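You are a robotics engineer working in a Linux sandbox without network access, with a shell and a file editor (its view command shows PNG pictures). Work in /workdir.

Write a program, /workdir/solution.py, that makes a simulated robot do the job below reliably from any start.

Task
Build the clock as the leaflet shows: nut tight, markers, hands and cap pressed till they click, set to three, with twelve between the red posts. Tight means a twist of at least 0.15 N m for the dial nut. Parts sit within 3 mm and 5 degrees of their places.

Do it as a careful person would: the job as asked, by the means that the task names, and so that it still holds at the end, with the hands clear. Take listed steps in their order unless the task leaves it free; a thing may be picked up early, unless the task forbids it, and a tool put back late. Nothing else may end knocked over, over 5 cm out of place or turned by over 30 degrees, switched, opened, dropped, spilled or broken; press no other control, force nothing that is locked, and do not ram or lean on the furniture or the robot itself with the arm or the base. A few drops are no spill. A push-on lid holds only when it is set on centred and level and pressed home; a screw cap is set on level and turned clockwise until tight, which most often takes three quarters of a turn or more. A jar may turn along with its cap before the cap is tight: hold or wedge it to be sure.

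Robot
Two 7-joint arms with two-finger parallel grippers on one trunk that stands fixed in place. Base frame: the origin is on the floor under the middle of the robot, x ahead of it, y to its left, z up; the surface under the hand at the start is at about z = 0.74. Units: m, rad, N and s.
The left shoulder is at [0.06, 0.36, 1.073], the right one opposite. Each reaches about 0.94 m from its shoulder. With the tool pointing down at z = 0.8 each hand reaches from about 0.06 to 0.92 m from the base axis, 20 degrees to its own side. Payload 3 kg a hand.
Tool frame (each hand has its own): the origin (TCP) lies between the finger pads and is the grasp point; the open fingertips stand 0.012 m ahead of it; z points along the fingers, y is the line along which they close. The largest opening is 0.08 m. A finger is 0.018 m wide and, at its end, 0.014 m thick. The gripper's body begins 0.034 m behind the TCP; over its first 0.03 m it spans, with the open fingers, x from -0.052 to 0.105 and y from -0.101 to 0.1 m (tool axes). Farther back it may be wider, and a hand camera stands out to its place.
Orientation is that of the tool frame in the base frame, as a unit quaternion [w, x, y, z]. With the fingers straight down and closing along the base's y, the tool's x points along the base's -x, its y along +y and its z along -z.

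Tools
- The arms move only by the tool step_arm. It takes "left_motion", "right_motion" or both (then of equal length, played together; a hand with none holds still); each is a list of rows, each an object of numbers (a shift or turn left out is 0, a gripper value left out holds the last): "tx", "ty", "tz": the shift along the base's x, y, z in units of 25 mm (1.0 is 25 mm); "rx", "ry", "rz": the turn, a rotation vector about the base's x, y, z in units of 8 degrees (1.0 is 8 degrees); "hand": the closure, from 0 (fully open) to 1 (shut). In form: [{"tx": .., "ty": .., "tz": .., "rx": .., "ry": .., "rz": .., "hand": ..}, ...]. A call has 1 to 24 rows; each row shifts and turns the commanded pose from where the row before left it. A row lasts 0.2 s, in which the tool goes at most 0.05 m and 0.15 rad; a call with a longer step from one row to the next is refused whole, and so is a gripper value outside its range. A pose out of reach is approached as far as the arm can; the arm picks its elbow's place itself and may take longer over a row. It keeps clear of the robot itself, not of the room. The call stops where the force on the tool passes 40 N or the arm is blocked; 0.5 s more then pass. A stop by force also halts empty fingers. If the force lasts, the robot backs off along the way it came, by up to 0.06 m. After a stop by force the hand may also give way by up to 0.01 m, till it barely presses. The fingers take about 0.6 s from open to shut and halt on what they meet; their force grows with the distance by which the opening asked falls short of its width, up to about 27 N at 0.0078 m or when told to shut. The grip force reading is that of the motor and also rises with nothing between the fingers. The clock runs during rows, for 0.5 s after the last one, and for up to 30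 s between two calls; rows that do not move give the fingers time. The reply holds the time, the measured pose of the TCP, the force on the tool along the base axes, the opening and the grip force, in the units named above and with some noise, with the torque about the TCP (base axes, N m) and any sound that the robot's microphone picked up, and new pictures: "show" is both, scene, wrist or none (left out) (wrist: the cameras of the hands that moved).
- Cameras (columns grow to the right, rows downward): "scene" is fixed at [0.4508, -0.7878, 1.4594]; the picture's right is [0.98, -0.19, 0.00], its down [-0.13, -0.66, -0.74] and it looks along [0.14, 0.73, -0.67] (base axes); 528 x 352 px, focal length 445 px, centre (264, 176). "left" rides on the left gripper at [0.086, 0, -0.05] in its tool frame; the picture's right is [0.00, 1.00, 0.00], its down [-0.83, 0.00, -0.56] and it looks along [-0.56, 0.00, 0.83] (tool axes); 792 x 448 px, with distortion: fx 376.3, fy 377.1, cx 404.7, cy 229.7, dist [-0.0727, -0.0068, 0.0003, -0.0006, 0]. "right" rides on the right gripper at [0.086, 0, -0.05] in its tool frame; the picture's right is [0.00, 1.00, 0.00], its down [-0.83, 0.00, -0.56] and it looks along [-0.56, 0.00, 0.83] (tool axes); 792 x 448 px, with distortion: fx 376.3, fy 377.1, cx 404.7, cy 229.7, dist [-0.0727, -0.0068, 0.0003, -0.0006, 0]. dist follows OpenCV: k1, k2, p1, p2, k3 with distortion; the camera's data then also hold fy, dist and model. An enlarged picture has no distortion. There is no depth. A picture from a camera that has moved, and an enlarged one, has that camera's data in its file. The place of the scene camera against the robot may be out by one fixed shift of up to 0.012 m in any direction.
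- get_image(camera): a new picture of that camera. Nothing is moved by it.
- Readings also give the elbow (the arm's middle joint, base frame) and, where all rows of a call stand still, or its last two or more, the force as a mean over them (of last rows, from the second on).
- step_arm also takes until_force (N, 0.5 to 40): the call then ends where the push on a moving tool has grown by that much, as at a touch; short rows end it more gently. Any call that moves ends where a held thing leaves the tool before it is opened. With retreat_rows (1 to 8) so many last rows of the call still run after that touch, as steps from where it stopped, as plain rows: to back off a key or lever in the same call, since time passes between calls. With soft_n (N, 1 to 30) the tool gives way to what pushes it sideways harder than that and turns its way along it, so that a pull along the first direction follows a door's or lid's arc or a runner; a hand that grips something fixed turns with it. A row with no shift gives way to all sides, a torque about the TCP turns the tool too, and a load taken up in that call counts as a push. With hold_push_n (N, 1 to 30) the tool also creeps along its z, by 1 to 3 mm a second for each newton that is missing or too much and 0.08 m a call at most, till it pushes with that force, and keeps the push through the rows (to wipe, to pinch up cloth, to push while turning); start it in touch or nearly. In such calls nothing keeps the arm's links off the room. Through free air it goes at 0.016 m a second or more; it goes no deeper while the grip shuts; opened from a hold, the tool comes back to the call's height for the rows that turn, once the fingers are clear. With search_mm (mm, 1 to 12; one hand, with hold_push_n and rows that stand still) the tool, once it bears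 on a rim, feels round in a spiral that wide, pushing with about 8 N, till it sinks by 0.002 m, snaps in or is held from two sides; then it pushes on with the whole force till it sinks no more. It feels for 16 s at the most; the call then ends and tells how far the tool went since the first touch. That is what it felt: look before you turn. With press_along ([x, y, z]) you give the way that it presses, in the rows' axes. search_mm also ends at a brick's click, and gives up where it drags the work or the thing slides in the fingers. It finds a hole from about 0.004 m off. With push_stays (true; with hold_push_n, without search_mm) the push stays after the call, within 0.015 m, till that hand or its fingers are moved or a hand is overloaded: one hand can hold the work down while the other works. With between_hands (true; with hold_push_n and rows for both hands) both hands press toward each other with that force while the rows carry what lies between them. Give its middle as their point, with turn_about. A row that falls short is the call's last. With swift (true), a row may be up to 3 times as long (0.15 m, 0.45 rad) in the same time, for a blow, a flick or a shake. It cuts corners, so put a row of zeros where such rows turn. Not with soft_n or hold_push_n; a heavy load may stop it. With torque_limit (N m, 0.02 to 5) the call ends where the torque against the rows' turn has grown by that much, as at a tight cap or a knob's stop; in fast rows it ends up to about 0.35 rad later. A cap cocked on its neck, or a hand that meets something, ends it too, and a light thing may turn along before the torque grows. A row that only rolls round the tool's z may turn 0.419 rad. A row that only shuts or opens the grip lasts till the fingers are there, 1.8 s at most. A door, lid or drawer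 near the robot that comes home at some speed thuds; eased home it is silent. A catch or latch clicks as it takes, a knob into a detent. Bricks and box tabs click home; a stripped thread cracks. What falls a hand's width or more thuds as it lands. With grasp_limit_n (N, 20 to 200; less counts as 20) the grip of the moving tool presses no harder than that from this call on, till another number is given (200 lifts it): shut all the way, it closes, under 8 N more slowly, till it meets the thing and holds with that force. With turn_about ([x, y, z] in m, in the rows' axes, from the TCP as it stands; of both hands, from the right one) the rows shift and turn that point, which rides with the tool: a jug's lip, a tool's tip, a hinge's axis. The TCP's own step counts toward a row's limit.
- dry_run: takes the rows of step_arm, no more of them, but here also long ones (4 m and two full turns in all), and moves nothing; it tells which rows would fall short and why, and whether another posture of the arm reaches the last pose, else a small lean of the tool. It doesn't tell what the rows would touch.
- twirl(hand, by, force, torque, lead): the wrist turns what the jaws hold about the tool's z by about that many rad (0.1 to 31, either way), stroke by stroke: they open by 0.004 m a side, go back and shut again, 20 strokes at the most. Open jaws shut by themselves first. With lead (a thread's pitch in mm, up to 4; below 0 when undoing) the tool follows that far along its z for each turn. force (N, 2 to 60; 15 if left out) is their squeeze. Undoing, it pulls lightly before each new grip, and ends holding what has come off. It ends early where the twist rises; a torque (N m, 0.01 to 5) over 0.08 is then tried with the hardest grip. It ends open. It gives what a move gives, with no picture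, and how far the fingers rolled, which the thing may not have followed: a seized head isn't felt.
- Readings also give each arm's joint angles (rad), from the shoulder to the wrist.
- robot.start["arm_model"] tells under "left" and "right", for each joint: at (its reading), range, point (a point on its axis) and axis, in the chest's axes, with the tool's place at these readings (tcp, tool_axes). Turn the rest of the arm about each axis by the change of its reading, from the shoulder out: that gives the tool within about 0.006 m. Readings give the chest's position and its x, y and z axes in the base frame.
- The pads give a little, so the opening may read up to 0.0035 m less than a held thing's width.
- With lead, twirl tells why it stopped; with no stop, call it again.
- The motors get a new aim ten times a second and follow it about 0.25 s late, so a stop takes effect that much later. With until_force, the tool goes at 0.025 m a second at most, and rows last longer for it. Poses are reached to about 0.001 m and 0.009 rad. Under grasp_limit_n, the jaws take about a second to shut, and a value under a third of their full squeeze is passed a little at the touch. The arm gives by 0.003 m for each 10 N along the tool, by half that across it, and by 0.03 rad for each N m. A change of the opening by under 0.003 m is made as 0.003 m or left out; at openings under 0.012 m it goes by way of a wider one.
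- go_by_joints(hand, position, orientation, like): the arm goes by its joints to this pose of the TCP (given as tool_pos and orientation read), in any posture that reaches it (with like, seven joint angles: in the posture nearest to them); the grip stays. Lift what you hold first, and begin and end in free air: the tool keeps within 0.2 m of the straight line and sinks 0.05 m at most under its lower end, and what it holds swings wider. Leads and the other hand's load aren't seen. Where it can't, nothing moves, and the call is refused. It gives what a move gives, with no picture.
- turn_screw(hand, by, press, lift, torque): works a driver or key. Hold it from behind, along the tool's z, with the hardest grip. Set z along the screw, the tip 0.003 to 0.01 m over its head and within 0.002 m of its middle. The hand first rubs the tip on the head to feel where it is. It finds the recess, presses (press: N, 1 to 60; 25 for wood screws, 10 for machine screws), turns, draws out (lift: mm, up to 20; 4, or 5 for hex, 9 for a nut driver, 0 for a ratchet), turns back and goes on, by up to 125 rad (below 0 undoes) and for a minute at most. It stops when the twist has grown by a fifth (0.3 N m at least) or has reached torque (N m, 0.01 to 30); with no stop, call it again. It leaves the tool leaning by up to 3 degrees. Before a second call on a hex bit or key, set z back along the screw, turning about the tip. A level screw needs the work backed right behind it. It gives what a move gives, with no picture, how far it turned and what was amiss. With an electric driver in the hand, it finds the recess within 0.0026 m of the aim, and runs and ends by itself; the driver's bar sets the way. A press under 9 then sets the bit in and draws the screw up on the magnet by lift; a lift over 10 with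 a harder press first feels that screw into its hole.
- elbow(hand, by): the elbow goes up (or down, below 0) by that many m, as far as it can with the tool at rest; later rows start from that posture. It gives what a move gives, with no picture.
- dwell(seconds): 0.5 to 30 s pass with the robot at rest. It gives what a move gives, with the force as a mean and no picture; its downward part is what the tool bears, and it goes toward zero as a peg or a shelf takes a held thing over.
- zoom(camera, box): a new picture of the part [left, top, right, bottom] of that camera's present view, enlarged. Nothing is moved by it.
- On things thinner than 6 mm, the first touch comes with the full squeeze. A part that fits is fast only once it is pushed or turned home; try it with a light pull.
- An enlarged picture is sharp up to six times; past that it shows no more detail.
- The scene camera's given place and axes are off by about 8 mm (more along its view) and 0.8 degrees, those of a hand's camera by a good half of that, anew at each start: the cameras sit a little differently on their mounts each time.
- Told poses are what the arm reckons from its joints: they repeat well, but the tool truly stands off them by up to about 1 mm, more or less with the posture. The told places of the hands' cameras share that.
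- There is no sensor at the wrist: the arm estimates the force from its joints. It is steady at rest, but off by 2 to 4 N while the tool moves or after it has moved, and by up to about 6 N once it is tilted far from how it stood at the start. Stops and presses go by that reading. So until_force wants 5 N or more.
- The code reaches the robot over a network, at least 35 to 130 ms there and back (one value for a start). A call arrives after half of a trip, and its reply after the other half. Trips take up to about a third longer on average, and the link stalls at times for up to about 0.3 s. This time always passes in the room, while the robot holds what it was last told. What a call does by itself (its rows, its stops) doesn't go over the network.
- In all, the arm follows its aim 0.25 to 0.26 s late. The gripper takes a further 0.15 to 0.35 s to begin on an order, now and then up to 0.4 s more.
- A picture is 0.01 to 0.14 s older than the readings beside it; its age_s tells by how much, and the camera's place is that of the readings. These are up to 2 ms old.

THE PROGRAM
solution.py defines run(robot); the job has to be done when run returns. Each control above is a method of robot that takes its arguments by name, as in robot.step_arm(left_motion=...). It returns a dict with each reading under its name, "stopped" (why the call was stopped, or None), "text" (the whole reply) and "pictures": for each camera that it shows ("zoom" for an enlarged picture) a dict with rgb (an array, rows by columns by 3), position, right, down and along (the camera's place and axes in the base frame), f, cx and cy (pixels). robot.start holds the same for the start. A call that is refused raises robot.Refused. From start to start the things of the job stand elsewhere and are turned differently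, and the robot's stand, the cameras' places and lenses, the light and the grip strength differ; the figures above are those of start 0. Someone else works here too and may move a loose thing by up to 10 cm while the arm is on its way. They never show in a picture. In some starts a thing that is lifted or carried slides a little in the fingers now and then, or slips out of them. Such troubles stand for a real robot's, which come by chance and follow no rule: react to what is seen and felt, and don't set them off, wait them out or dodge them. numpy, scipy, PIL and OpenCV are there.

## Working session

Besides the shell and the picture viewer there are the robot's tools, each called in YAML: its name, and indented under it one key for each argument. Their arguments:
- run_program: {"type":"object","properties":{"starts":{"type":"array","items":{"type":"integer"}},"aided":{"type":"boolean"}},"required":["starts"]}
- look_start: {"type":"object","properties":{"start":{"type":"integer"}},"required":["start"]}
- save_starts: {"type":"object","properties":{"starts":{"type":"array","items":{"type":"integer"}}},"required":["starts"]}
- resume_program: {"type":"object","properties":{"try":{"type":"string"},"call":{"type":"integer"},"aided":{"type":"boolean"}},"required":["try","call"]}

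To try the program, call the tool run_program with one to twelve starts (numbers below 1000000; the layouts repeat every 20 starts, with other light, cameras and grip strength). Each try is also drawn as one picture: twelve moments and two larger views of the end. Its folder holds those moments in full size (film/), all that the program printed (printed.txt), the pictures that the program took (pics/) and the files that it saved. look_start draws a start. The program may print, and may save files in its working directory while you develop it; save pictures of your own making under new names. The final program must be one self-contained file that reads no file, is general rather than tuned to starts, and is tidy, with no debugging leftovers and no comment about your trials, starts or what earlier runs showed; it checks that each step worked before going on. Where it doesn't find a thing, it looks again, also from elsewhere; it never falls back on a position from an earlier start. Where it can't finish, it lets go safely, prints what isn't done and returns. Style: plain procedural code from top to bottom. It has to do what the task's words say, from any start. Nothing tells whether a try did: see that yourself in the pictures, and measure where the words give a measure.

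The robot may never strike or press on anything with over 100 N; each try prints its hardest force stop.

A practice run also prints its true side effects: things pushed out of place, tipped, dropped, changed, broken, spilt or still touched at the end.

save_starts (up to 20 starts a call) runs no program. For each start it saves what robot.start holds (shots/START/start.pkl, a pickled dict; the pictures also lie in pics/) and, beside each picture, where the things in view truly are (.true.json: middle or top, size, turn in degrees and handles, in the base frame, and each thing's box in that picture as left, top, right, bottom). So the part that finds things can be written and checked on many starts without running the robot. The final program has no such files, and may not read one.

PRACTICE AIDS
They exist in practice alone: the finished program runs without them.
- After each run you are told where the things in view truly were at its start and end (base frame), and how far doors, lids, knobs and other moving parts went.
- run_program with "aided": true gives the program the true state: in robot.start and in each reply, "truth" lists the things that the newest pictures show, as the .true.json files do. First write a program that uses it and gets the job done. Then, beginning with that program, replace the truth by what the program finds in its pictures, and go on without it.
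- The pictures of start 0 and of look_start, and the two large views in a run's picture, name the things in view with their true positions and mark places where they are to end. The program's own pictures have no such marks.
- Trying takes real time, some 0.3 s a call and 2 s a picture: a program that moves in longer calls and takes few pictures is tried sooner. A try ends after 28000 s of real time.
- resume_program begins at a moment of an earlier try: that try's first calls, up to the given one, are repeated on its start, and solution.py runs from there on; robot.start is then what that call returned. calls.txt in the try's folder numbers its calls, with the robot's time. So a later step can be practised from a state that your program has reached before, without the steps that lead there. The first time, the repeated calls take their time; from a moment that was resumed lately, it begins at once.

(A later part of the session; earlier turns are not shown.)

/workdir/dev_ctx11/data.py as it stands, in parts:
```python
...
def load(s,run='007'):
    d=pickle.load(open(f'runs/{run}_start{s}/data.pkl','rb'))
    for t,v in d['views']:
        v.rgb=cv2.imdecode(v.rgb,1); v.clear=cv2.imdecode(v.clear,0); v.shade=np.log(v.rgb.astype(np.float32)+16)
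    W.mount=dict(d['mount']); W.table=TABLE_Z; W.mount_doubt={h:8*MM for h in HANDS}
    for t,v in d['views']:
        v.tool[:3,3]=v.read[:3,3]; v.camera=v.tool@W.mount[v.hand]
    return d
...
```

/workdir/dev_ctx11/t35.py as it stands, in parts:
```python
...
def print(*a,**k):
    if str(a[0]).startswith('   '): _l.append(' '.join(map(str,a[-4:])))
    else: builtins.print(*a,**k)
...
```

View /workdir/tmp/a.png

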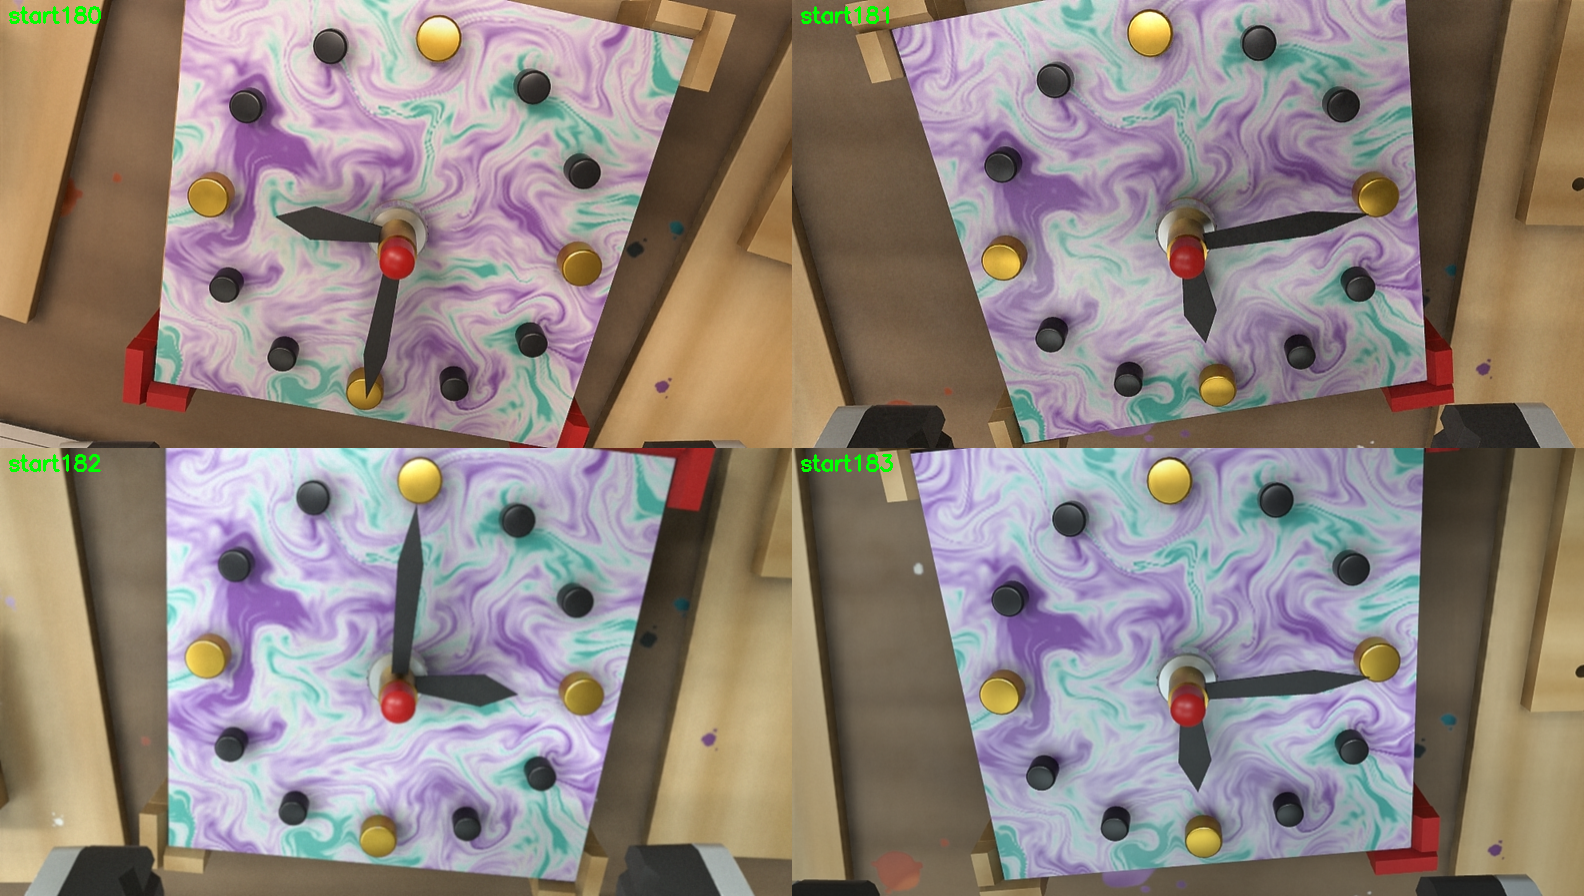

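```bash
cd /workdir; python3 - <<'E'
import json,glob
f=sorted(glob.glob('shots/0/pics/*.true.json')+glob.glob('shots/0/*.true.json'))
print(f)
for g in f[:3]:
    d=json.load(open(g))
    for t in (d if isinstance(d,list) else d.get('things',d)):
        if 'panel' in str(t) or 'cradle' in str(t): print(t)
E
```

```text
['shots/0/pics/000_left.true.json', 'shots/0/pics/000_right.true.json', 'shots/0/pics/000_scene.true.json']
{'name': 'clock cradle', 'centre': [0.66, -0.115, 0.772], 'size': [0.206, 0.206, 0.063], 'yaw': -81.0, 'tilt': 0, 'foot_top_z': [0.74, 0.803], 'box': [-42, 197, 200, 380]}
{'name': 'poured panel', 'centre': [0.685, -0.371, 0.792], 'size': [0.18, 0.18, 0.006], 'yaw': -92.0, 'tilt': 0, 'foot_top_z': [0.789, 0.795], 'box': [-49, 252, 17, 362]}
{'name': 'clock cradle', 'centre': [0.66, -0.115, 0.772], 'size': [0.206, 0.206, 0.063], 'yaw': -81.0, 'tilt': 0, 'foot_top_z': [0.74, 0.803], 'box': [402, 26, 636, 253]}
{'name': 'poured panel', 'centre': [0.685, -0.371, 0.792], 'size': [0.18, 0.18, 0.006], 'yaw': -92.0, 'tilt': 0, 'foot_top_z': [0.789, 0.795], 'box': [163, 85, 359, 250]}
{'name': 'clock cradle', 'centre': [0.66, -0.115, 0.772], 'size': [0.206, 0.206, 0.063], 'yaw': -81.0, 'tilt': 0, 'foot_top_z': [0.74, 0.803], 'box': [242, 147, 366, 250]}
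{'name': 'poured panel', 'centre': [0.685, -0.371, 0.792], 'size': [0.18, 0.18, 0.006], 'yaw': -92.0, 'tilt': 0, 'foot_top_z': [0.789, 0.795], 'box': [290, 239, 419, 340]}
```

run_program:
  starts: [184,185,186,187,188,189,190,191]

```text
start 184: the program ran to its end; ended at 1256 s after 840 calls; force stops 0; side effects: none; picture: runs/064_start184/film.png
truly, at the start (base frame, m): clock cradle middle [0.678, -0.002, 0.772], turned -9.0 degrees; clock movement middle [0.453, -0.184, 0.776], turned 49.0 degrees; rubber washer middle [0.66, 0.314, 0.758], turned -90.0 degrees; poured panel middle [0.685, -0.246, 0.792], turned -88.0 degrees; brass washer middle [0.66, 0.26, 0.757], turned -90.0 degrees; dial nut middle [0.66, 0.205, 0.753], turned -90.0 degrees; large marker middle [0.505, 0.314, 0.761], turned -90.0 degrees; small marker middle [0.549, 0.314, 0.761], turned -90.0 degrees; small marker middle [0.549, 0.268, 0.761], turned -90.0 degrees; large marker middle [0.505, 0.268, 0.761], turned -90.0 degrees; small marker middle [0.549, 0.222, 0.761], turned -90.0 degrees; small marker middle [0.549, 0.176, 0.761], turned -90.0 degrees; large marker middle [0.505, 0.222, 0.761], turned -90.0 degrees; small marker middle [0.593, 0.314, 0.761], turned -90.0 degrees; small marker middle [0.593, 0.268, 0.761], turned -90.0 degrees; large marker middle [0.505, 0.176, 0.761], turned -90.0 degrees
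truly, at the end (base frame, m): clock cradle middle [0.676, -0.002, 0.772], turned -9.0 degrees; clock movement middle [0.677, 0.007, 0.804], turned -9.0 degrees; rubber washer middle [0.676, -0.002, 0.792], turned -93.0 degrees; poured panel middle [0.676, -0.001, 0.797], turned -99.0 degrees; brass washer middle [0.675, -0.002, 0.801], turned -92.0 degrees; dial nut middle [0.676, -0.002, 0.807], turned -144.0 degrees; large marker middle [0.687, 0.071, 0.802], turned -90.0 degrees; small marker middle [0.63, -0.058, 0.802], turned -90.0 degrees; small marker middle [0.65, 0.067, 0.802], turned -90.0 degrees; large marker middle [0.748, -0.013, 0.802], turned -90.0 degrees; small marker middle [0.608, -0.028, 0.802], turned -90.0 degrees; small marker middle [0.722, 0.055, 0.802], turned -90.0 degrees; large marker middle [0.665, -0.074, 0.802], turned -90.0 degrees; small marker middle [0.744, 0.025, 0.802], turned -90.0 degrees; small marker middle [0.733, -0.047, 0.802], turned -113.0 degrees; large marker middle [0.604, 0.01, 0.802], turned -90.0 degrees
The hour hand is 0.3 degrees off 3.
The minute hand is 0.1 degrees off 12.
The clock is built and set to three.

start 185: the program ran to its end; ended at 1334 s after 855 calls; force stops 1, the hardest at 40 N; side effects: none; picture: runs/064_start185/film.png
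truly, at the start (base frame, m): clock cradle middle [0.682, -0.064, 0.772], turned 100.0 degrees; clock movement middle [0.457, -0.304, 0.777], turned 18.0 degrees; rubber washer middle [0.651, 0.261, 0.758], turned -89.0 degrees; poured panel middle [0.682, -0.353, 0.792], turned -87.0 degrees; brass washer middle [0.652, 0.207, 0.757], turned -89.0 degrees; dial nut middle [0.654, 0.152, 0.753], turned -89.0 degrees; large marker middle [0.496, 0.257, 0.761], turned -89.0 degrees; small marker middle [0.54, 0.258, 0.761], turned -89.0 degrees; small marker middle [0.541, 0.212, 0.761], turned -89.0 degrees; large marker middle [0.497, 0.211, 0.761], turned -89.0 degrees; small marker middle [0.542, 0.166, 0.761], turned -89.0 degrees; small marker middle [0.543, 0.12, 0.761], turned -89.0 degrees; large marker middle [0.498, 0.165, 0.761], turned -89.0 degrees; small marker middle [0.584, 0.259, 0.761], turned -89.0 degrees; small marker middle [0.585, 0.213, 0.761], turned -89.0 degrees; large marker middle [0.499, 0.119, 0.761], turned -89.0 degrees
truly, at the end (base frame, m): clock cradle middle [0.68, -0.064, 0.772], turned 100.0 degrees; clock movement middle [0.671, -0.065, 0.804], turned 100.0 degrees; rubber washer middle [0.681, -0.063, 0.792], turned -89.0 degrees; poured panel middle [0.68, -0.063, 0.797], turned -79.0 degrees; brass washer middle [0.68, -0.064, 0.801], turned -87.0 degrees; dial nut middle [0.68, -0.063, 0.807], turned -111.0 degrees; large marker middle [0.752, -0.05, 0.802], turned -88.0 degrees; small marker middle [0.656, -0.132, 0.802], turned -88.0 degrees; small marker middle [0.728, -0.119, 0.802], turned -87.0 degrees; large marker middle [0.694, -0.135, 0.802], turned -88.0 degrees; small marker middle [0.611, -0.039,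 0.802], turned -87.0 degrees; small marker middle [0.736, -0.016, 0.802], turned -75.0 degrees; large marker middle [0.609, -0.077, 0.802], turned -87.0 degrees; small marker middle [0.749, -0.088, 0.802], turned -168.0 degrees; small marker middle [0.625, -0.111, 0.802], turned -88.0 degrees; large marker middle [0.667, 0.008, 0.802], turned -88.0 degrees
The hour hand is 0.2 degrees off 3.
The minute hand is 0.1 degrees off 12.
The clock is built and set to three.

start 186: the program ran to its end; ended at 1195 s after 860 calls; force stops 0; side effects: none; picture: runs/064_start186/film.png
truly, at the start (base frame, m): clock cradle middle [0.517, -0.105, 0.772], turned 169.0 degrees; clock movement middle [0.373, -0.293, 0.779], turned -98.0 degrees; rubber washer middle [0.51, 0.214, 0.758], turned -90.0 degrees; poured panel middle [0.523, -0.375, 0.792], turned -98.0 degrees; brass washer middle [0.51, 0.16, 0.757], turned -90.0 degrees; dial nut middle [0.51, 0.105, 0.753], turned -90.0 degrees; large marker middle [0.355, 0.214, 0.761], turned -90.0 degrees; small marker middle [0.399, 0.214, 0.761], turned -90.0 degrees; small marker middle [0.399, 0.168, 0.761], turned -90.0 degrees; large marker middle [0.355, 0.168, 0.761], turned -90.0 degrees; small marker middle [0.399, 0.122, 0.761], turned -90.0 degrees; small marker middle [0.399, 0.076, 0.761], turned -90.0 degrees; large marker middle [0.355, 0.122, 0.761], turned -90.0 degrees; small marker middle [0.443, 0.214, 0.761], turned -90.0 degrees; small marker middle [0.443, 0.168, 0.761], turned -90.0 degrees; large marker middle [0.355, 0.076, 0.761], turned -90.0 degrees
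truly, at the end (base frame, m): clock cradle middle [0.517, -0.105, 0.772], turned 169.0 degrees; clock movement middle [0.516, -0.115, 0.804], turned 169.0 degrees; rubber washer middle [0.51, 0.214, 0.758], turned -90.0 degrees; poured panel middle [0.523, -0.375, 0.792], turned -98.0 degrees; brass washer middle [0.51, 0.16, 0.757], turned -90.0 degrees; dial nut middle [0.51, 0.105, 0.753], turned -90.0 degrees; large marker middle [0.355, 0.214, 0.761], turned -90.0 degrees; small marker middle [0.399, 0.214, 0.761], turned -90.0 degrees; small marker middle [0.399, 0.168, 0.761], turned -90.0 degrees; large marker middle [0.355, 0.168, 0.761], turned -90.0 degrees; small marker middle [0.399, 0.122, 0.761], turned -90.0 degrees; small marker middle [0.399, 0.076, 0.761], turned -90.0 degrees; large marker middle [0.355, 0.122, 0.761], turned -90.0 degrees; small marker middle [0.443, 0.214, 0.761], turned -90.0 degrees; small marker middle [0.443, 0.168, 0.761], turned -90.0 degrees; large marker middle [0.355, 0.076, 0.761], turned -90.0 degrees
Trouble with the movement: the movement is not in the cradle
Trouble with the movement: the right hand fell short of its goal
Trouble with the movement: the right hand fell short of its goal
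Trouble with the movement: the right hand fell short of its goal
Trouble with the movement: the right hand fell short of its goal
Trouble with the movement: the right hand fell short of its goal
Not done: movement, rubber washer, panel, brass washer, dial nut, large marker 1, large marker 2, large marker 3, large marker 4, small marker 1, small marker 2, small marker 3, small marker 4, small marker 5, small marker 6, small marker 7, small marker 8, hour hand, minute hand, cap, last look at the clock

start 187: the program ran to its end; ended at 1313 s after 885 calls; force stops 0; side effects: none; picture: runs/064_start187/film.png
truly, at the start (base frame, m): clock cradle middle [0.57, -0.125, 0.772], turned -85.0 degrees; clock movement middle [0.432, -0.5, 0.77], turned -105.0 degrees; rubber washer middle [0.608, 0.214, 0.758], turned -90.0 degrees; poured panel middle [0.632, -0.362, 0.792], turned -91.0 degrees; brass washer middle [0.608, 0.16, 0.757], turned -90.0 degrees; dial nut middle [0.616, 0.118, 0.753], turned 17.0 degrees; large marker middle [0.453, 0.213, 0.761], turned -90.0 degrees; small marker middle [0.497, 0.213, 0.761], turned -90.0 degrees; small marker middle [0.497, 0.167, 0.761], turned -90.0 degrees; large marker middle [0.453, 0.167, 0.761], turned -90.0 degrees; small marker middle [0.497, 0.121, 0.761], turned -90.0 degrees; small marker middle [0.497, 0.075, 0.761], turned -90.0 degrees; large marker middle [0.453, 0.121, 0.761], turned -90.0 degrees; small marker middle [0.541, 0.213, 0.761], turned -90.0 degrees; small marker middle [0.541, 0.167, 0.761], turned -90.0 degrees; large marker middle [0.453, 0.075, 0.761], turned -90.0 degrees
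truly, at the end (base frame, m): clock cradle middle [0.567, -0.126, 0.772], turned -85.0 degrees; rubber washer middle [0.568, -0.126, 0.792], turned -94.0 degrees; poured panel middle [0.567, -0.126, 0.797], turned -84.0 degrees; brass washer middle [0.567, -0.126, 0.801], turned -89.0 degrees; dial nut middle [0.567, -0.126, 0.807], turned -3.0 degrees; large marker middle [0.64, -0.119, 0.802], turned -78.0 degrees; small marker middle [0.524, -0.067, 0.802], turned -89.0 degrees; small marker middle [0.537, -0.193, 0.802], turned 12.0 degrees; large marker middle [0.574, -0.199, 0.802], turned -72.0 degrees; small marker middle [0.5, -0.096, 0.802], turned -99.0 degrees; small marker middle [0.508, -0.169, 0.802], turned -58.0 degrees; large marker middle [0.494, -0.134, 0.802], turned -88.0 degrees; small marker middle [0.634, -0.156, 0.802], turned -88.0 degrees; small marker middle [0.626, -0.084, 0.802], turned -88.0 degrees; large marker middle [0.56, -0.054, 0.802], turned -78.0 degrees; small marker middle [0.597, -0.06, 0.802], turned -71.0 degrees
Trouble with the movement: the movement is not where it was
Trouble with the large marker 3: the large marker slipped out of the fingers
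Trouble with the small marker 4: the small marker slipped out of the fingers
The hour hand is 1.2 degrees off 3.
The minute hand is 0.1 degrees off 12.
The clock is built and set to three.

start 188: the program ran to its end; ended at 1629 s after 1062 calls; force stops 0; side effects: none; picture: runs/064_start188/film.png
truly, at the start (base frame, m): clock cradle middle [0.593, -0.129, 0.772], turned -72.0 degrees; clock movement middle [0.516, -0.388, 0.779], turned 1.0 degrees; rubber washer middle [0.66, 0.214, 0.758], turned -90.0 degrees; poured panel middle [0.695, -0.4, 0.792], turned -83.0 degrees; brass washer middle [0.66, 0.16, 0.757], turned -90.0 degrees; dial nut middle [0.648, 0.094, 0.753], turned 11.0 degrees; large marker middle [0.505, 0.214, 0.761], turned -90.0 degrees; small marker middle [0.549, 0.214, 0.761], turned -90.0 degrees; small marker middle [0.549, 0.168, 0.761], turned -90.0 degrees; large marker middle [0.505, 0.168, 0.761], turned -90.0 degrees; small marker middle [0.549, 0.122, 0.761], turned -90.0 degrees; small marker middle [0.549, 0.076, 0.761], turned -90.0 degrees; large marker middle [0.505, 0.122, 0.761], turned -90.0 degrees; small marker middle [0.593, 0.214, 0.761], turned -90.0 degrees; small marker middle [0.593, 0.168, 0.761], turned -90.0 degrees; large marker middle [0.505, 0.076, 0.761], turned -90.0 degrees
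truly, at the end (base frame, m): clock cradle middle [0.593, -0.129, 0.772], turned -73.0 degrees; clock movement middle [0.602, -0.127, 0.804], turned -73.0 degrees; rubber washer middle [0.593, -0.13, 0.792], turned -93.0 degrees; poured panel middle [0.593, -0.129, 0.797], turned -73.0 degrees; brass washer middle [0.593, -0.13, 0.801], turned -5.0 degrees; dial nut middle [0.593, -0.129, 0.807], turned 15.0 degrees; large marker middle [0.663, -0.107, 0.802], turned -90.0 degrees; small marker middle [0.647, -0.179, 0.802], turned -89.0 degrees; small marker middle [0.522, -0.114, 0.802], turned -106.0 degrees; large marker middle [0.571, -0.06, 0.802], turned -90.0 degrees; small marker middle [0.539, -0.08, 0.802], turned -150.0 degrees; small marker middle [0.577, -0.201, 0.802], turned -77.0 degrees; large marker middle [0.523, -0.151, 0.802], turned -90.0 degrees; small marker middle [0.664, -0.145, 0.802], turned -90.0 degrees; small marker middle [0.544, -0.183, 0.802], turned -91.0 degrees; large marker middle [0.615, -0.199, 0.802], turned -90.0 degrees
Trouble with the small marker 7: the small marker slipped out of the fingers
The hour hand is 0.7 degrees off 3.
The minute hand is 0.5 degrees off 12.
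The clock is built and set to three.

start 189: the program ran to its end; ended at 1106 s after 765 calls; force stops 0; side effects: none; picture: runs/064_start189/film.png
truly, at the start (base frame, m): clock cradle middle [0.652, -0.119, 0.772], turned 98.0 degrees; clock movement middle [0.535, -0.345, 0.779], turned -95.0 degrees; rubber washer middle [0.671, 0.208, 0.758], turned -93.0 degrees; poured panel middle [0.688, -0.42, 0.792], turned -95.0 degrees; brass washer middle [0.668, 0.154, 0.757], turned -93.0 degrees; dial nut middle [0.666, 0.099, 0.753], turned -93.0 degrees; large marker middle [0.516, 0.215, 0.761], turned -93.0 degrees; small marker middle [0.56, 0.213, 0.761], turned -93.0 degrees; small marker middle [0.558, 0.167, 0.761], turned -93.0 degrees; large marker middle [0.514, 0.169, 0.761], turned -93.0 degrees; small marker middle [0.555, 0.121, 0.761], turned -93.0 degrees; small marker middle [0.553, 0.075, 0.761], turned -93.0 degrees; large marker middle [0.512, 0.123, 0.761], turned -93.0 degrees; small marker middle [0.604, 0.211, 0.761], turned -93.0 degrees; small marker middle [0.602, 0.165, 0.761], turned -93.0 degrees; large marker middle [0.509, 0.077, 0.761], turned -93.0 degrees
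truly, at the end (base frame, m): clock cradle middle [0.652, -0.119, 0.772], turned 98.0 degrees; clock movement middle [0.643, -0.12, 0.804], turned 98.0 degrees; rubber washer middle [0.652, -0.119, 0.792], turned -95.0 degrees; poured panel middle [0.652, -0.119, 0.797], turned -82.0 degrees; brass washer middle [0.652, -0.119, 0.801], turned -92.0 degrees; dial nut middle [0.652, -0.119, 0.807], turned -114.0 degrees; large marker middle [0.641, -0.047, 0.802], turned -94.0 degrees; small marker middle [0.679, -0.051, 0.802], turned -93.0 degrees; small marker middle [0.584, -0.092, 0.802], turned -93.0 degrees; large marker middle [0.724, -0.109, 0.802], turned -93.0 degrees; small marker middle [0.595, -0.165, 0.802], turned -93.0 degrees; small marker middle [0.625, -0.187, 0.802], turned -65.0 degrees; large marker middle [0.663, -0.192, 0.802], turned -94.0 degrees; small marker middle [0.72, -0.146, 0.802], turned -94.0 degrees; small marker middle [0.709, -0.074, 0.802], turned -97.0 degrees; large marker middle [0.58, -0.13, 0.802], turned -95.0 degrees
The hour hand is 0.4 degrees off 3.
The minute hand is 0.2 degrees off 12.
The clock is built and set to three.

start 190: the program ran to its end; ended at 1113 s after 734 calls; force stops 0; side effects: none; picture: runs/064_start190/film.png
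truly, at the start (base frame, m): clock cradle middle [0.512, -0.119, 0.772], turned 91.0 degrees; clock movement middle [0.336, -0.294, 0.779], turned -50.0 degrees; rubber washer middle [0.54, 0.207, 0.758], turned -97.0 degrees; poured panel middle [0.532, -0.365, 0.792], turned -92.0 degrees; brass washer middle [0.534, 0.153, 0.757], turned -97.0 degrees; dial nut middle [0.544, 0.098, 0.753], turned 121.0 degrees; small marker middle [0.43, 0.22, 0.761], turned -97.0 degrees; small marker middle [0.425, 0.174, 0.761], turned -97.0 degrees; small marker middle [0.42, 0.129, 0.761], turned -97.0 degrees; small marker middle [0.414, 0.083, 0.761], turned -97.0 degrees; large marker middle [0.376, 0.134, 0.761], turned -97.0 degrees; small marker middle [0.474, 0.215, 0.761], turned -97.0 degrees; small marker middle [0.469, 0.169, 0.761], turned -97.0 degrees; large marker middle [0.37, 0.088, 0.761], turned -97.0 degrees; small marker middle [0.463, 0.123, 0.761], turned -97.0 degrees; small marker middle [0.458, 0.078, 0.761], turned -97.0 degrees
truly, at the end (base frame, m): clock cradle middle [0.509, -0.118, 0.772], turned 91.0 degrees; rubber washer middle [0.51, -0.118, 0.792], turned -102.0 degrees; poured panel middle [0.509, -0.117, 0.797], turned -89.0 degrees; brass washer middle [0.51, -0.117, 0.801], turned -106.0 degrees; dial nut middle [0.509, -0.117, 0.807], turned 97.0 degrees; large marker middle [0.436, -0.119, 0.802], turned -97.0 degrees; small marker middle [0.447, -0.155, 0.802], turned -98.0 degrees; small marker middle [0.445, -0.082, 0.802], turned -97.0 degrees; large marker middle [0.508, -0.044, 0.802], turned -97.0 degrees; small marker middle [0.471, -0.055, 0.802], turned -97.0 degrees; small marker middle [0.474, -0.181, 0.802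], turned -67.0 degrees; large marker middle [0.511, -0.19, 0.802], turned -98.0 degrees; small marker middle [0.547, -0.179, 0.802], turned -97.0 degrees; small marker middle [0.573, -0.152, 0.802], turned -97.0 degrees; large marker middle [0.582, -0.115, 0.802], turned -98.0 degrees; small marker middle [0.544, -0.053, 0.802], turned -98.0 degrees
The hour hand is 0.1 degrees off 3.
The minute hand is 0.9 degrees off 12.
The clock is built and set to three.

start 191: the program ran to its end; ended at 1194 s after 791 calls; force stops 1, the hardest at 40 N; side effects: none; picture: runs/064_start191/film.png
truly, at the start (base frame, m): clock cradle middle [0.619, -0.106, 0.772], turned -2.0 degrees; clock movement middle [0.489, -0.32, 0.779], turned -10.0 degrees; rubber washer middle [0.599, 0.205, 0.758], turned -88.0 degrees; poured panel middle [0.629, -0.403, 0.792], turned -100.0 degrees; brass washer middle [0.601, 0.151, 0.757], turned -88.0 degrees; dial nut middle [0.603, 0.096, 0.753], turned -88.0 degrees; large marker middle [0.444, 0.199, 0.761], turned -88.0 degrees; small marker middle [0.488, 0.201, 0.761], turned -88.0 degrees; small marker middle [0.49, 0.155, 0.761], turned -88.0 degrees; large marker middle [0.446, 0.153, 0.761], turned -88.0 degrees; small marker middle [0.491, 0.109, 0.761], turned -88.0 degrees; small marker middle [0.493, 0.063, 0.761], turned -88.0 degrees; large marker middle [0.447, 0.107, 0.761], turned -88.0 degrees; small marker middle [0.532, 0.202, 0.761], turned -88.0 degrees; small marker middle [0.534, 0.156, 0.761], turned -88.0 degrees; large marker middle [0.449, 0.061, 0.761], turned -88.0 degrees
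truly, at the end (base frame, m): clock cradle middle [0.617, -0.106, 0.772], turned -3.0 degrees; clock movement middle [0.618, -0.096, 0.804], turned -4.0 degrees; rubber washer middle [0.618, -0.106, 0.792], turned -92.0 degrees; poured panel middle [0.617, -0.106, 0.797], turned -93.0 degrees; brass washer middle [0.617, -0.106, 0.801], turned -90.0 degrees; dial nut middle [0.617, -0.106, 0.807], turned -157.0 degrees; large marker middle [0.69, -0.11, 0.802], turned -89.0 degrees; small marker middle [0.656, -0.045, 0.802], turned -87.0 degrees; small marker middle [0.552, -0.14, 0.802], turned -87.0 degrees; large marker middle [0.614, -0.179, 0.802], turned -89.0 degrees; small marker middle [0.556, -0.067, 0.802], turned -88.0 degrees; small marker middle [0.65, -0.171, 0.802], turned -73.0 degrees; large marker middle [0.62, -0.033, 0.802], turned -88.0 degrees; small marker middle [0.682, -0.073, 0.802], turned -88.0 degrees; small marker middle [0.578, -0.167, 0.802], turned -88.0 degrees; large marker middle [0.544, -0.103, 0.802], turned -88.0 degrees
Trouble with the panel: the panel does not lie in the cradle
The hour hand is 0.6 degrees off 3.
The minute hand is 1.1 degrees off 12.
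The clock is built and set to three.
```

```bash
cd /workdir; ls runs/064_start186/pics | head -200 | tr '\n' ' '; echo; sed -n 60,140p runs/064_start186/calls.txt | tr '\n' ';'
```

```text
000_left.json 000_left.png 000_right.json 000_right.png 000_scene.json 000_scene.png 004_zoom.json 004_zoom.png 005_zoom.json 005_zoom.png 006_zoom.json 006_zoom.png 007_zoom.json 007_zoom.png 012_zoom.json 012_zoom.png 017_zoom.json 017_zoom.png 020_zoom.json 020_zoom.png 025_zoom.json 025_zoom.png 030_zoom.json 030_zoom.png 037_zoom.json 037_zoom.png 038_zoom.json 038_zoom.png 039_zoom.json 039_zoom.png 040_zoom.json 040_zoom.png 045_zoom.json 045_zoom.png 050_zoom.json 050_zoom.png 053_zoom.json 053_zoom.png 058_zoom.json 058_zoom.png 063_zoom.json 063_zoom.png 071_zoom.json 071_zoom.png 075_zoom.json 075_zoom.png 080_zoom.json 080_zoom.png 085_zoom.json 085_zoom.png 092_zoom.json 092_zoom.png 098_zoom.json 098_zoom.png 100_zoom.json 100_zoom.png 108_zoom.json 108_zoom.png 113_zoom.json 113_zoom.png 120_zoom.json 120_zoom.png 125_zoom.json 125_zoom.png 126_zoom.json 126_zoom.png 127_zoom.json 127_zoom.png 128_zoom.json 128_zoom.png 133_zoom.json 133_zoom.png 137_zoom.json 137_zoom.png 142_zoom.json 142_zoom.png 146_zoom.json 146_zoom.png 151_zoom.json 151_zoom.png 152_zoom.json 152_zoom.png 153_zoom.json 153_zoom.png 154_zoom.json 154_zoom.png 159_zoom.json 159_zoom.png 163_zoom.json 163_zoom.png 168_zoom.json 168_zoom.png 172_zoom.json 172_zoom.png 176_zoom.json 176_zoom.png 177_zoom.json 177_zoom.png 178_zoom.json 178_zoom.png 179_zoom.json 179_zoom.png 183_zoom.json 183_zoom.png 188_zoom.json 188_zoom.png 191_zoom.json 191_zoom.png 192_zoom.json 192_zoom.png 193_zoom.json 193_zoom.png 194_zoom.json 194_zoom.png 197_zoom.json 197_zoom.png 202_zoom.json 202_zoom.png 205_zoom.json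 205_zoom.png 206_zoom.json 206_zoom.png 207_zoom.json 207_zoom.png 208_zoom.json 208_zoom.png 212_zoom.json 212_zoom.png 217_zoom.json 217_zoom.png 221_zoom.json 221_zoom.png 222_zoom.json 222_zoom.png 223_zoom.json 223_zoom.png 224_zoom.json 224_zoom.png 230_zoom.json 230_zoom.png 234_zoom.json 234_zoom.png 239_zoom.json 239_zoom.png 240_zoom.json 240_zoom.png 241_zoom.json 241_zoom.png 242_zoom.json 242_zoom.png 247_zoom.json 247_zoom.png 252_zoom.json 252_zoom.png 256_zoom.json 256_zoom.png 261_zoom.json 261_zoom.png 265_zoom.json 265_zoom.png 269_zoom.json 269_zoom.png 275_zoom.json 275_zoom.png 276_zoom.json 276_zoom.png 277_zoom.json 277_zoom.png 278_zoom.json 278_zoom.png 283_zoom.json 283_zoom.png 288_zoom.json 288_zoom.png 297_zoom.json 297_zoom.png 301_zoom.json 301_zoom.png 302_zoom.json 302_zoom.png 303_zoom.json 303_zoom.png 304_zoom.json 304_zoom.png 308_zoom.json 308_zoom.png 313_zoom.json 313_zoom.png 317_zoom.json 317_zoom.png 321_zoom.json 321_zoom.png 326_zoom.json 326_zoom.png 327_zoom.json 327_zoom.png 328_zoom.json 328_zoom.png 329_zoom.json 329_zoom.png 
60 82.2 s step_arm;61 83.4 s dwell;62 83.5 s zoom;63 84.5 s step_arm;64 87.5 s go_by_joints;65 88.6 s dwell;66 88.7 s zoom;67 91.2 s step_arm;68 92.3 s step_arm;69 93.5 s dwell;70 93.6 s zoom;71 97.5 s step_arm;72 98.7 s step_arm;73 100.1 s step_arm;74 101.1 s step_arm;75 102.2 s dwell;76 102.3 s zoom;77 105.6 s step_arm;78 109.0 s go_by_joints;79 110.0 s step_arm;80 111.1 s dwell;81 111.2 s zoom;82 111.4 s zoom;83 112.5 s step_arm;84 115.3 s step_arm;85 116.3 s step_arm;86 117.3 s step_arm;87 118.4 s step_arm;88 119.5 s dwell;89 119.6 s zoom;90 120.6 s step_arm;91 123.6 s go_by_joints;92 124.7 s dwell;93 124.8 s zoom;94 126.8 s dwell;95 129.4 s step_arm;96 133.6 s step_arm;97 135.7 s go_by_joints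;98 136.8 s dwell;99 136.9 s zoom;100 139.2 s go_by_joints;101 141.2 s step_arm;102 142.3 s dwell;103 142.4 s zoom;104 142.5 s zoom;105 142.7 s zoom;106 142.8 s zoom;107 145.3 s step_arm;108 147.8 s go_by_joints;109 148.9 s dwell;110 149.0 s zoom;111 150.1 s step_arm;112 153.0 s go_by_joints;113 154.1 s dwell;114 154.2 s zoom;115 158.9 s step_arm;116 160.4 s go_by_joints;117 161.5 s dwell;118 161.6 s zoom;119 162.6 s step_arm;120 165.6 s go_by_joints;121 166.7 s dwell;122 166.8 s zoom;123 170.9 s step_arm;124 173.7 s go_by_joints;125 174.8 s dwell;126 175.0 s zoom;127 175.2 s zoom;128 175.3 s zoom;129 175.5 s zoom;130 178.0 s step_arm;131 180.4 s go_by_joints;132 181.5 s dwell;133 181.6 s zoom;134 182.7 s step_arm;135 185.6 s go_by_joints;136 186.7 s dwell;137 186.8 s zoom;138 190.6 s step_arm;139 193.3 s go_by_joints;140 194.4 s dwell;
```

View /workdir/runs/064_start186/film.png

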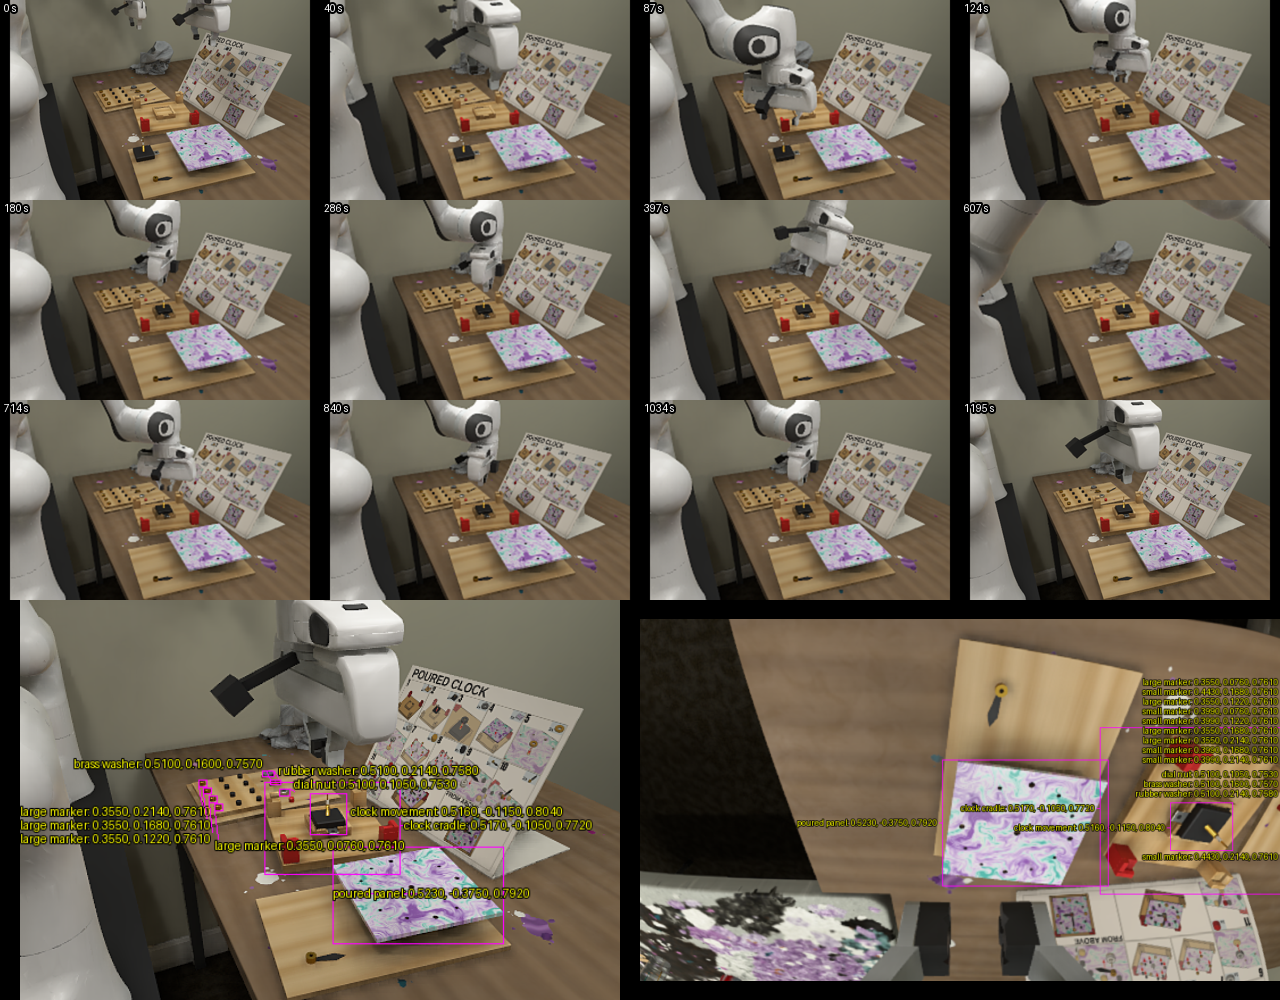

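```bash
cd /workdir; cat dev/hook.py; cat dev/rec.py; python3 - <<'E'
import cv2,numpy as np
ims=[cv2.imread(f'runs/064_start186/pics/{n:03d}_zoom.png') for n in (108,113,133,137)]
print([i.shape for i in ims])
ims=[cv2.resize(i,(792,448)) for i in ims]
cv2.imwrite('tmp/a.png',np.vstack([np.hstack(ims[:2]),np.hstack(ims[2:])]))
E
```

```text
# ================= DEV HOOK =================
import pickle as _pk, os as _os, time as _time, traceback as _tb, builtins as _bi, re as _re
_log = open('log.txt', 'w')
np.set_printoptions(suppress=True, precision=2, linewidth=200)
def print(*a):
    _bi.print(*a, file=_log, flush=True)
    if str(a[0]).startswith(('Trouble', 'Warning')): _bi.print(str(a[0]).replace('Trouble with the ', '')[:110])
class _Rob:
    def __init__(s, r): s.r = r; s.n = 0; s.ey = 0; s.h = 'left'; s.start = r.start; s.Refused = r.Refused
    def __getattr__(s, name):
        f = getattr(s.r, name)
        def g(**k):
            s.n += 1
            rep = f(**k)
            if 'truth' in rep: s.truth = rep['truth']
            if name != 'zoom':
                h = k.get('hand') or ('left' if 'left_motion' in k else 'right' if 'right_motion' in k else getattr(s, 'h', 'left')); s.h = h
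                opts = {a: b for a, b in k.items() if not a.endswith('_motion')}
                s.ey = max(s.ey, rep['left_elbow'][1]); opts = {a: b for a, b in opts.items() if a not in ('hand', 'position', 'orientation', 'like', 'grasp_limit_n')}
                if name == 'go_by_joints': opts = np.array(rep[h + '_joint angles'])
                rows = k.get(h + '_motion', [])
                extra = _re.sub(r'stops so far: \d+, the hardest at \d+ N', '', ' '.join(l for l in rep['text'].split('\n') if not _re.match(r'(left_|right_|time|chest|\w+ joints allow)', l)))
                hs = HANDS if 'left_motion' in k and 'right_motion' in k or name == 'dwell' and getattr(W, 'two', 0) else [h]
                if name != 'dwell' or VERBOSE: print(f"  #{s.n} t{rep['time']:.0f} {name} {len(rows)}{rows[0] if len(rows)==1 and 'hand' in rows[0] else ''} {opts if len(opts) else ''}", *[f"{h[0]} {np.array(rep[h+'_tool_pos'])*1000} F{np.round(rep[h+'_contact_force'],0)} w{rep[h+'_grip_width']*1000:.1f}" + (f" EY{rep['left_elbow'][1]:.2f} {np.array(rep['left_joint angles'])}" if h == 'left' and rep['left_elbow'][1] > 0.395 else '') for h in hs], extra[:400])
            return rep
        return g
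_fit, _cv, _wv, _pics = fit, close_view, wide_view, []
def _flush():
    while _pics:
        n, v = _pics.pop(0)
        im = np.clip(np.exp(v.shade) - 16, 0, 255).astype('u1')[..., ::-1].copy()
        im[v.clear == 0] = im[v.clear == 0] * 0.75 + 20
        for k, (o, p, seen) in enumerate(list(v.marks.values())[-14:]):
            if getattr(o, 'func', None) is held_outline: o = partial(round_outline, *o.args)
            for q in traced(v, o, p)[1]:
                if np.abs(q).max() < 5000: cv2.circle(im, (int(q[0] * 16), int(q[1] * 16)), 20, (255, 255, 0) if seen > .6 else (0, 0, 255), -1, cv2.LINE_AA, 4)
            if k < 4: cv2.putText(im, f'{seen:.2f}', (5, 60 + 25 * k), 0, .8, (0, 255, 255), 2)
        cv2.putText(im, f'#{n}', (5, 28), 0, 1, (0, 255, 0), 2)
        cv2.imwrite(f'v{n:04d}.jpg', im)
        if KEEP:
            u = SimpleNamespace(**vars(v)); u.rgb = cv2.imencode('.png', np.clip(np.exp(v.shade) - 15.5, 0, 255).astype('u1'))[1]; u.clear = cv2.imencode('.png', v.clear)[1]
            u.fields = {}; u.marks = {k: m[1:] for k, m in v.marks.items()}; del u.shade; _pk.dump(u, open(f'v{n:04d}.pkl', 'wb'))
def fit(views, outline, pose, doubt, reach=MM, in_view=0.5):
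    p, seen = _fit(views, outline, pose, doubt, reach, in_view)
    for v in views:
        if hasattr(v, 'marks'): v.marks[(getattr(getattr(outline, 'func', outline), '__name__', '').replace('case', 'movement'), *np.round(p[:2, 3] * 40))] = (outline, p, seen)
    return p, seen
def _keep(v):
    if len(_pics) > 6: keep = _pics[-5:]; del _pics[-5:]; _flush(); _pics.extend(keep)
    v.marks = {}; _pics.append((W.robot.n, v)); return v
def close_view(*a, **k): return _keep(_cv(*a, **k))
def wide_view(*a, **k): return _keep(_wv(*a, **k))
def _save(i):
    d = {k: v for k, v in vars(W).items() if k != 'robot'}
    d['examined'] = None
    d['views'] = [SimpleNamespace(**{**vars(v), 'fields': {}, 'marks': {}, 'shade': v.shade.astype('f2')}) for v in W.views[-6:]]
    _pk.dump((W.robot.n, d), open(f'ck{i}.pkl', 'wb'))
def run(robot):
    rob = _Rob(robot); first = 0; t0 = _time.time()
    if RESUME:
        first = RESUME[1]; rob.n, d = _pk.load(open(f'/workdir/runs/{RESUME[0]}/ck{first}.pkl', 'rb')); vars(W).update(d); W.robot = rob; W.examined = None; W.leaflet = getattr(W, 'leaflet', None); W.panel_carried = first > 4; W.failed_grips = []; W.pushed = getattr(W, 'pushed', 0.0)
        for v in W.views: v.shade = v.shade.astype('f4')
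    else:
        begin(rob)
    try:
        for i, (name, step) in list(enumerate(STEPS))[first:LAST]:
            if not W.settled: rest()
            _save(i); print(f'== step {i} {name} call {rob.n} real {_time.time()-t0:.0f} elbow y {rob.ey:.2f}'); rob.ey = 0
            if not persist(name, step): _bi.print('GAVE UP', name); break
        if LAST is None: stand_back()
        rest(); _save(i + 1); print(f'== step {i+1} end call {rob.n}')
    except Exception:
        print(_tb.format_exc()[-900:]); _bi.print('FAILED')
    _flush()
# replays recorded pictures: r=Rec(run); r.state(step); r.view(call)
import glob,json,pickle,re,os,sys,time
exec(''.join(open(f).read() for f in sorted(glob.glob('/workdir/dev/p[0-9]*.py'))))
np.set_printoptions(suppress=True,precision=2,linewidth=200)
class Rec:
    def __init__(s,run):
        s.run=run; s.d=d='/workdir/runs/'+run
        zc=[int(l.split()[0]) for l in open(d+'/calls.txt') if l.split()[-1]=='zoom']
        fs=sorted(glob.glob(d+'/pics/*_zoom.json'),key=lambda f:int(os.path.basename(f).split('_')[0]))
        s.files=dict(zip(zc,fs)); s.moves=[]; s.off={}; s.steps={}
        for l in open(d+'/log.txt'):
            m=re.match(r'  #(\d+) .*? ([lr]) \[([^\]]*)\] F\[[^\]]*\] w(-?[\d.]+)',l)
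            if m: s.moves.append((int(m.group(1)),{'l':'left','r':'right'}[m.group(2)],float(m.group(4))/1000,np.array(m.group(3).split(),float)/1000))
            m=re.match(r'== step (\d+) .*call (\d+)',l)
            if m: s.steps[int(m.group(1))]=int(m.group(2))
        s.ends=sorted(int(f[-8:-4]) for f in glob.glob(d+'/v*.jpg'))
    def state(s,step):
        vars(W).update(pickle.load(open(f'{s.d}/ck{step}.pkl','rb'))[1]); W.views=[]; W.leaflet=None; W.panel_carried=step>4; W.robot=s; W.settled=True
    def calls(s,step):
        return [n for n in s.ends if s.steps[step]<n<=s.steps.get(step+1,1e9) and n in s.files]
    def wide(s,n): return all(n-k in s.files for k in range(4)) and not any(n-k in s.ends for k in (1,2,3))
    def pic(s,n):
        p=json.load(open(s.files[n])); p['rgb']=cv2.imread(s.files[n][:-4]+'png')[...,::-1].copy(); return p
    def zoom(s,**k): return {'text':'','pictures':{'zoom':s.pic(s.queue.pop(0))}}
    def tool(s,hand,p):
        if hand not in s.off:
            A=[];b=[]
            for n in s.ends:
                m=[m for m in s.moves if m[0]<n]
                if n in s.files and m and m[-1][1]==hand and n-m[-1][0]<=2:
                    c=told_camera(json.load(open(s.files[n]))); A.append(np.c_[(c@inverse(W.told_mount[hand]))[:3,:3],np.eye(3)]); b.append(c[:3,3]-m[-1][3])
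            A=np.vstack(A); b=np.concatenate(b); x0=np.r_[W.told_mount[hand][:3,3],0,0,0]
            s.off[hand]=least_squares(lambda x:np.r_[(A@x-b)*1000,(x-x0)*30],x0,loss='cauchy',f_scale=.3,x_scale=1e-3).x
        c=told_camera(p); t=c@inverse(W.told_mount[hand]); x=s.off[hand]; t[:3,3]=c[:3,3]-t[:3,:3]@x[:3]-x[3:]; return t
    def view(s,n,hand=None):
        _,h,w,_=[m for m in s.moves if m[0]<n][-1]; hand=hand or h; p=s.pic(n)
        tool=s.tool(hand,p); x,y,z,q=Rotation.from_matrix(tool[:3,:3]).as_quat()
        W.reply={**W.reply,hand+'_tool_pos':tool[:3,3],hand+'_grip_width':w,hand+'_orientation':[q,x,y,z]}
        if s.wide(n): s.queue=list(range(n-3,n+1)); return wide_view(hand)
        return make_view(hand,p,p['rgb'],p['f'],(p['cx']-.5,p['cy']-.5),np.ones(p['rgb'].shape[:2],np.uint8))
def runs(least=20,ck=2):
    return [os.path.basename(d) for d in sorted(glob.glob('/workdir/runs/0*')) if os.path.exists(f'{d}/ck{ck}.pkl') and os.path.exists(d+'/ck0.pkl') and len(glob.glob(d+'/pics/*zoom.json'))>=least]
def draw(v,items,label=''):
    im=np.clip(np.exp(v.shade)-16,0,255).astype('u1')[...,::-1].copy(); im[v.clear==0]=im[v.clear==0]*.75+20
    for k,(o,p) in enumerate(items):
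        for q in traced(v,o,p)[1]:
            if np.abs(q).max()<5000: cv2.circle(im,(int(q[0]*16),int(q[1]*16)),20,[(255,255,0),(0,0,255),(0,255,0)][k%3],-1,cv2.LINE_AA,4)
    return cv2.putText(im,label,(5,28),0,im.shape[1]/900,(0,255,0),2)
def sheet(ims,cols=2,w=792):
    ims=[cv2.resize(i,(w,int(w*.5657)),interpolation=cv2.INTER_AREA) for i in ims]
    while len(ims)%cols: ims.append(0*ims[0])
    cv2.imwrite('/workdir/tmp/a.png',np.vstack([np.hstack(ims[i:i+cols]) for i in range(0,len(ims),cols)]))
[(447, 792, 3), (447, 792, 3), (447, 792, 3), (447, 792, 3)]
```

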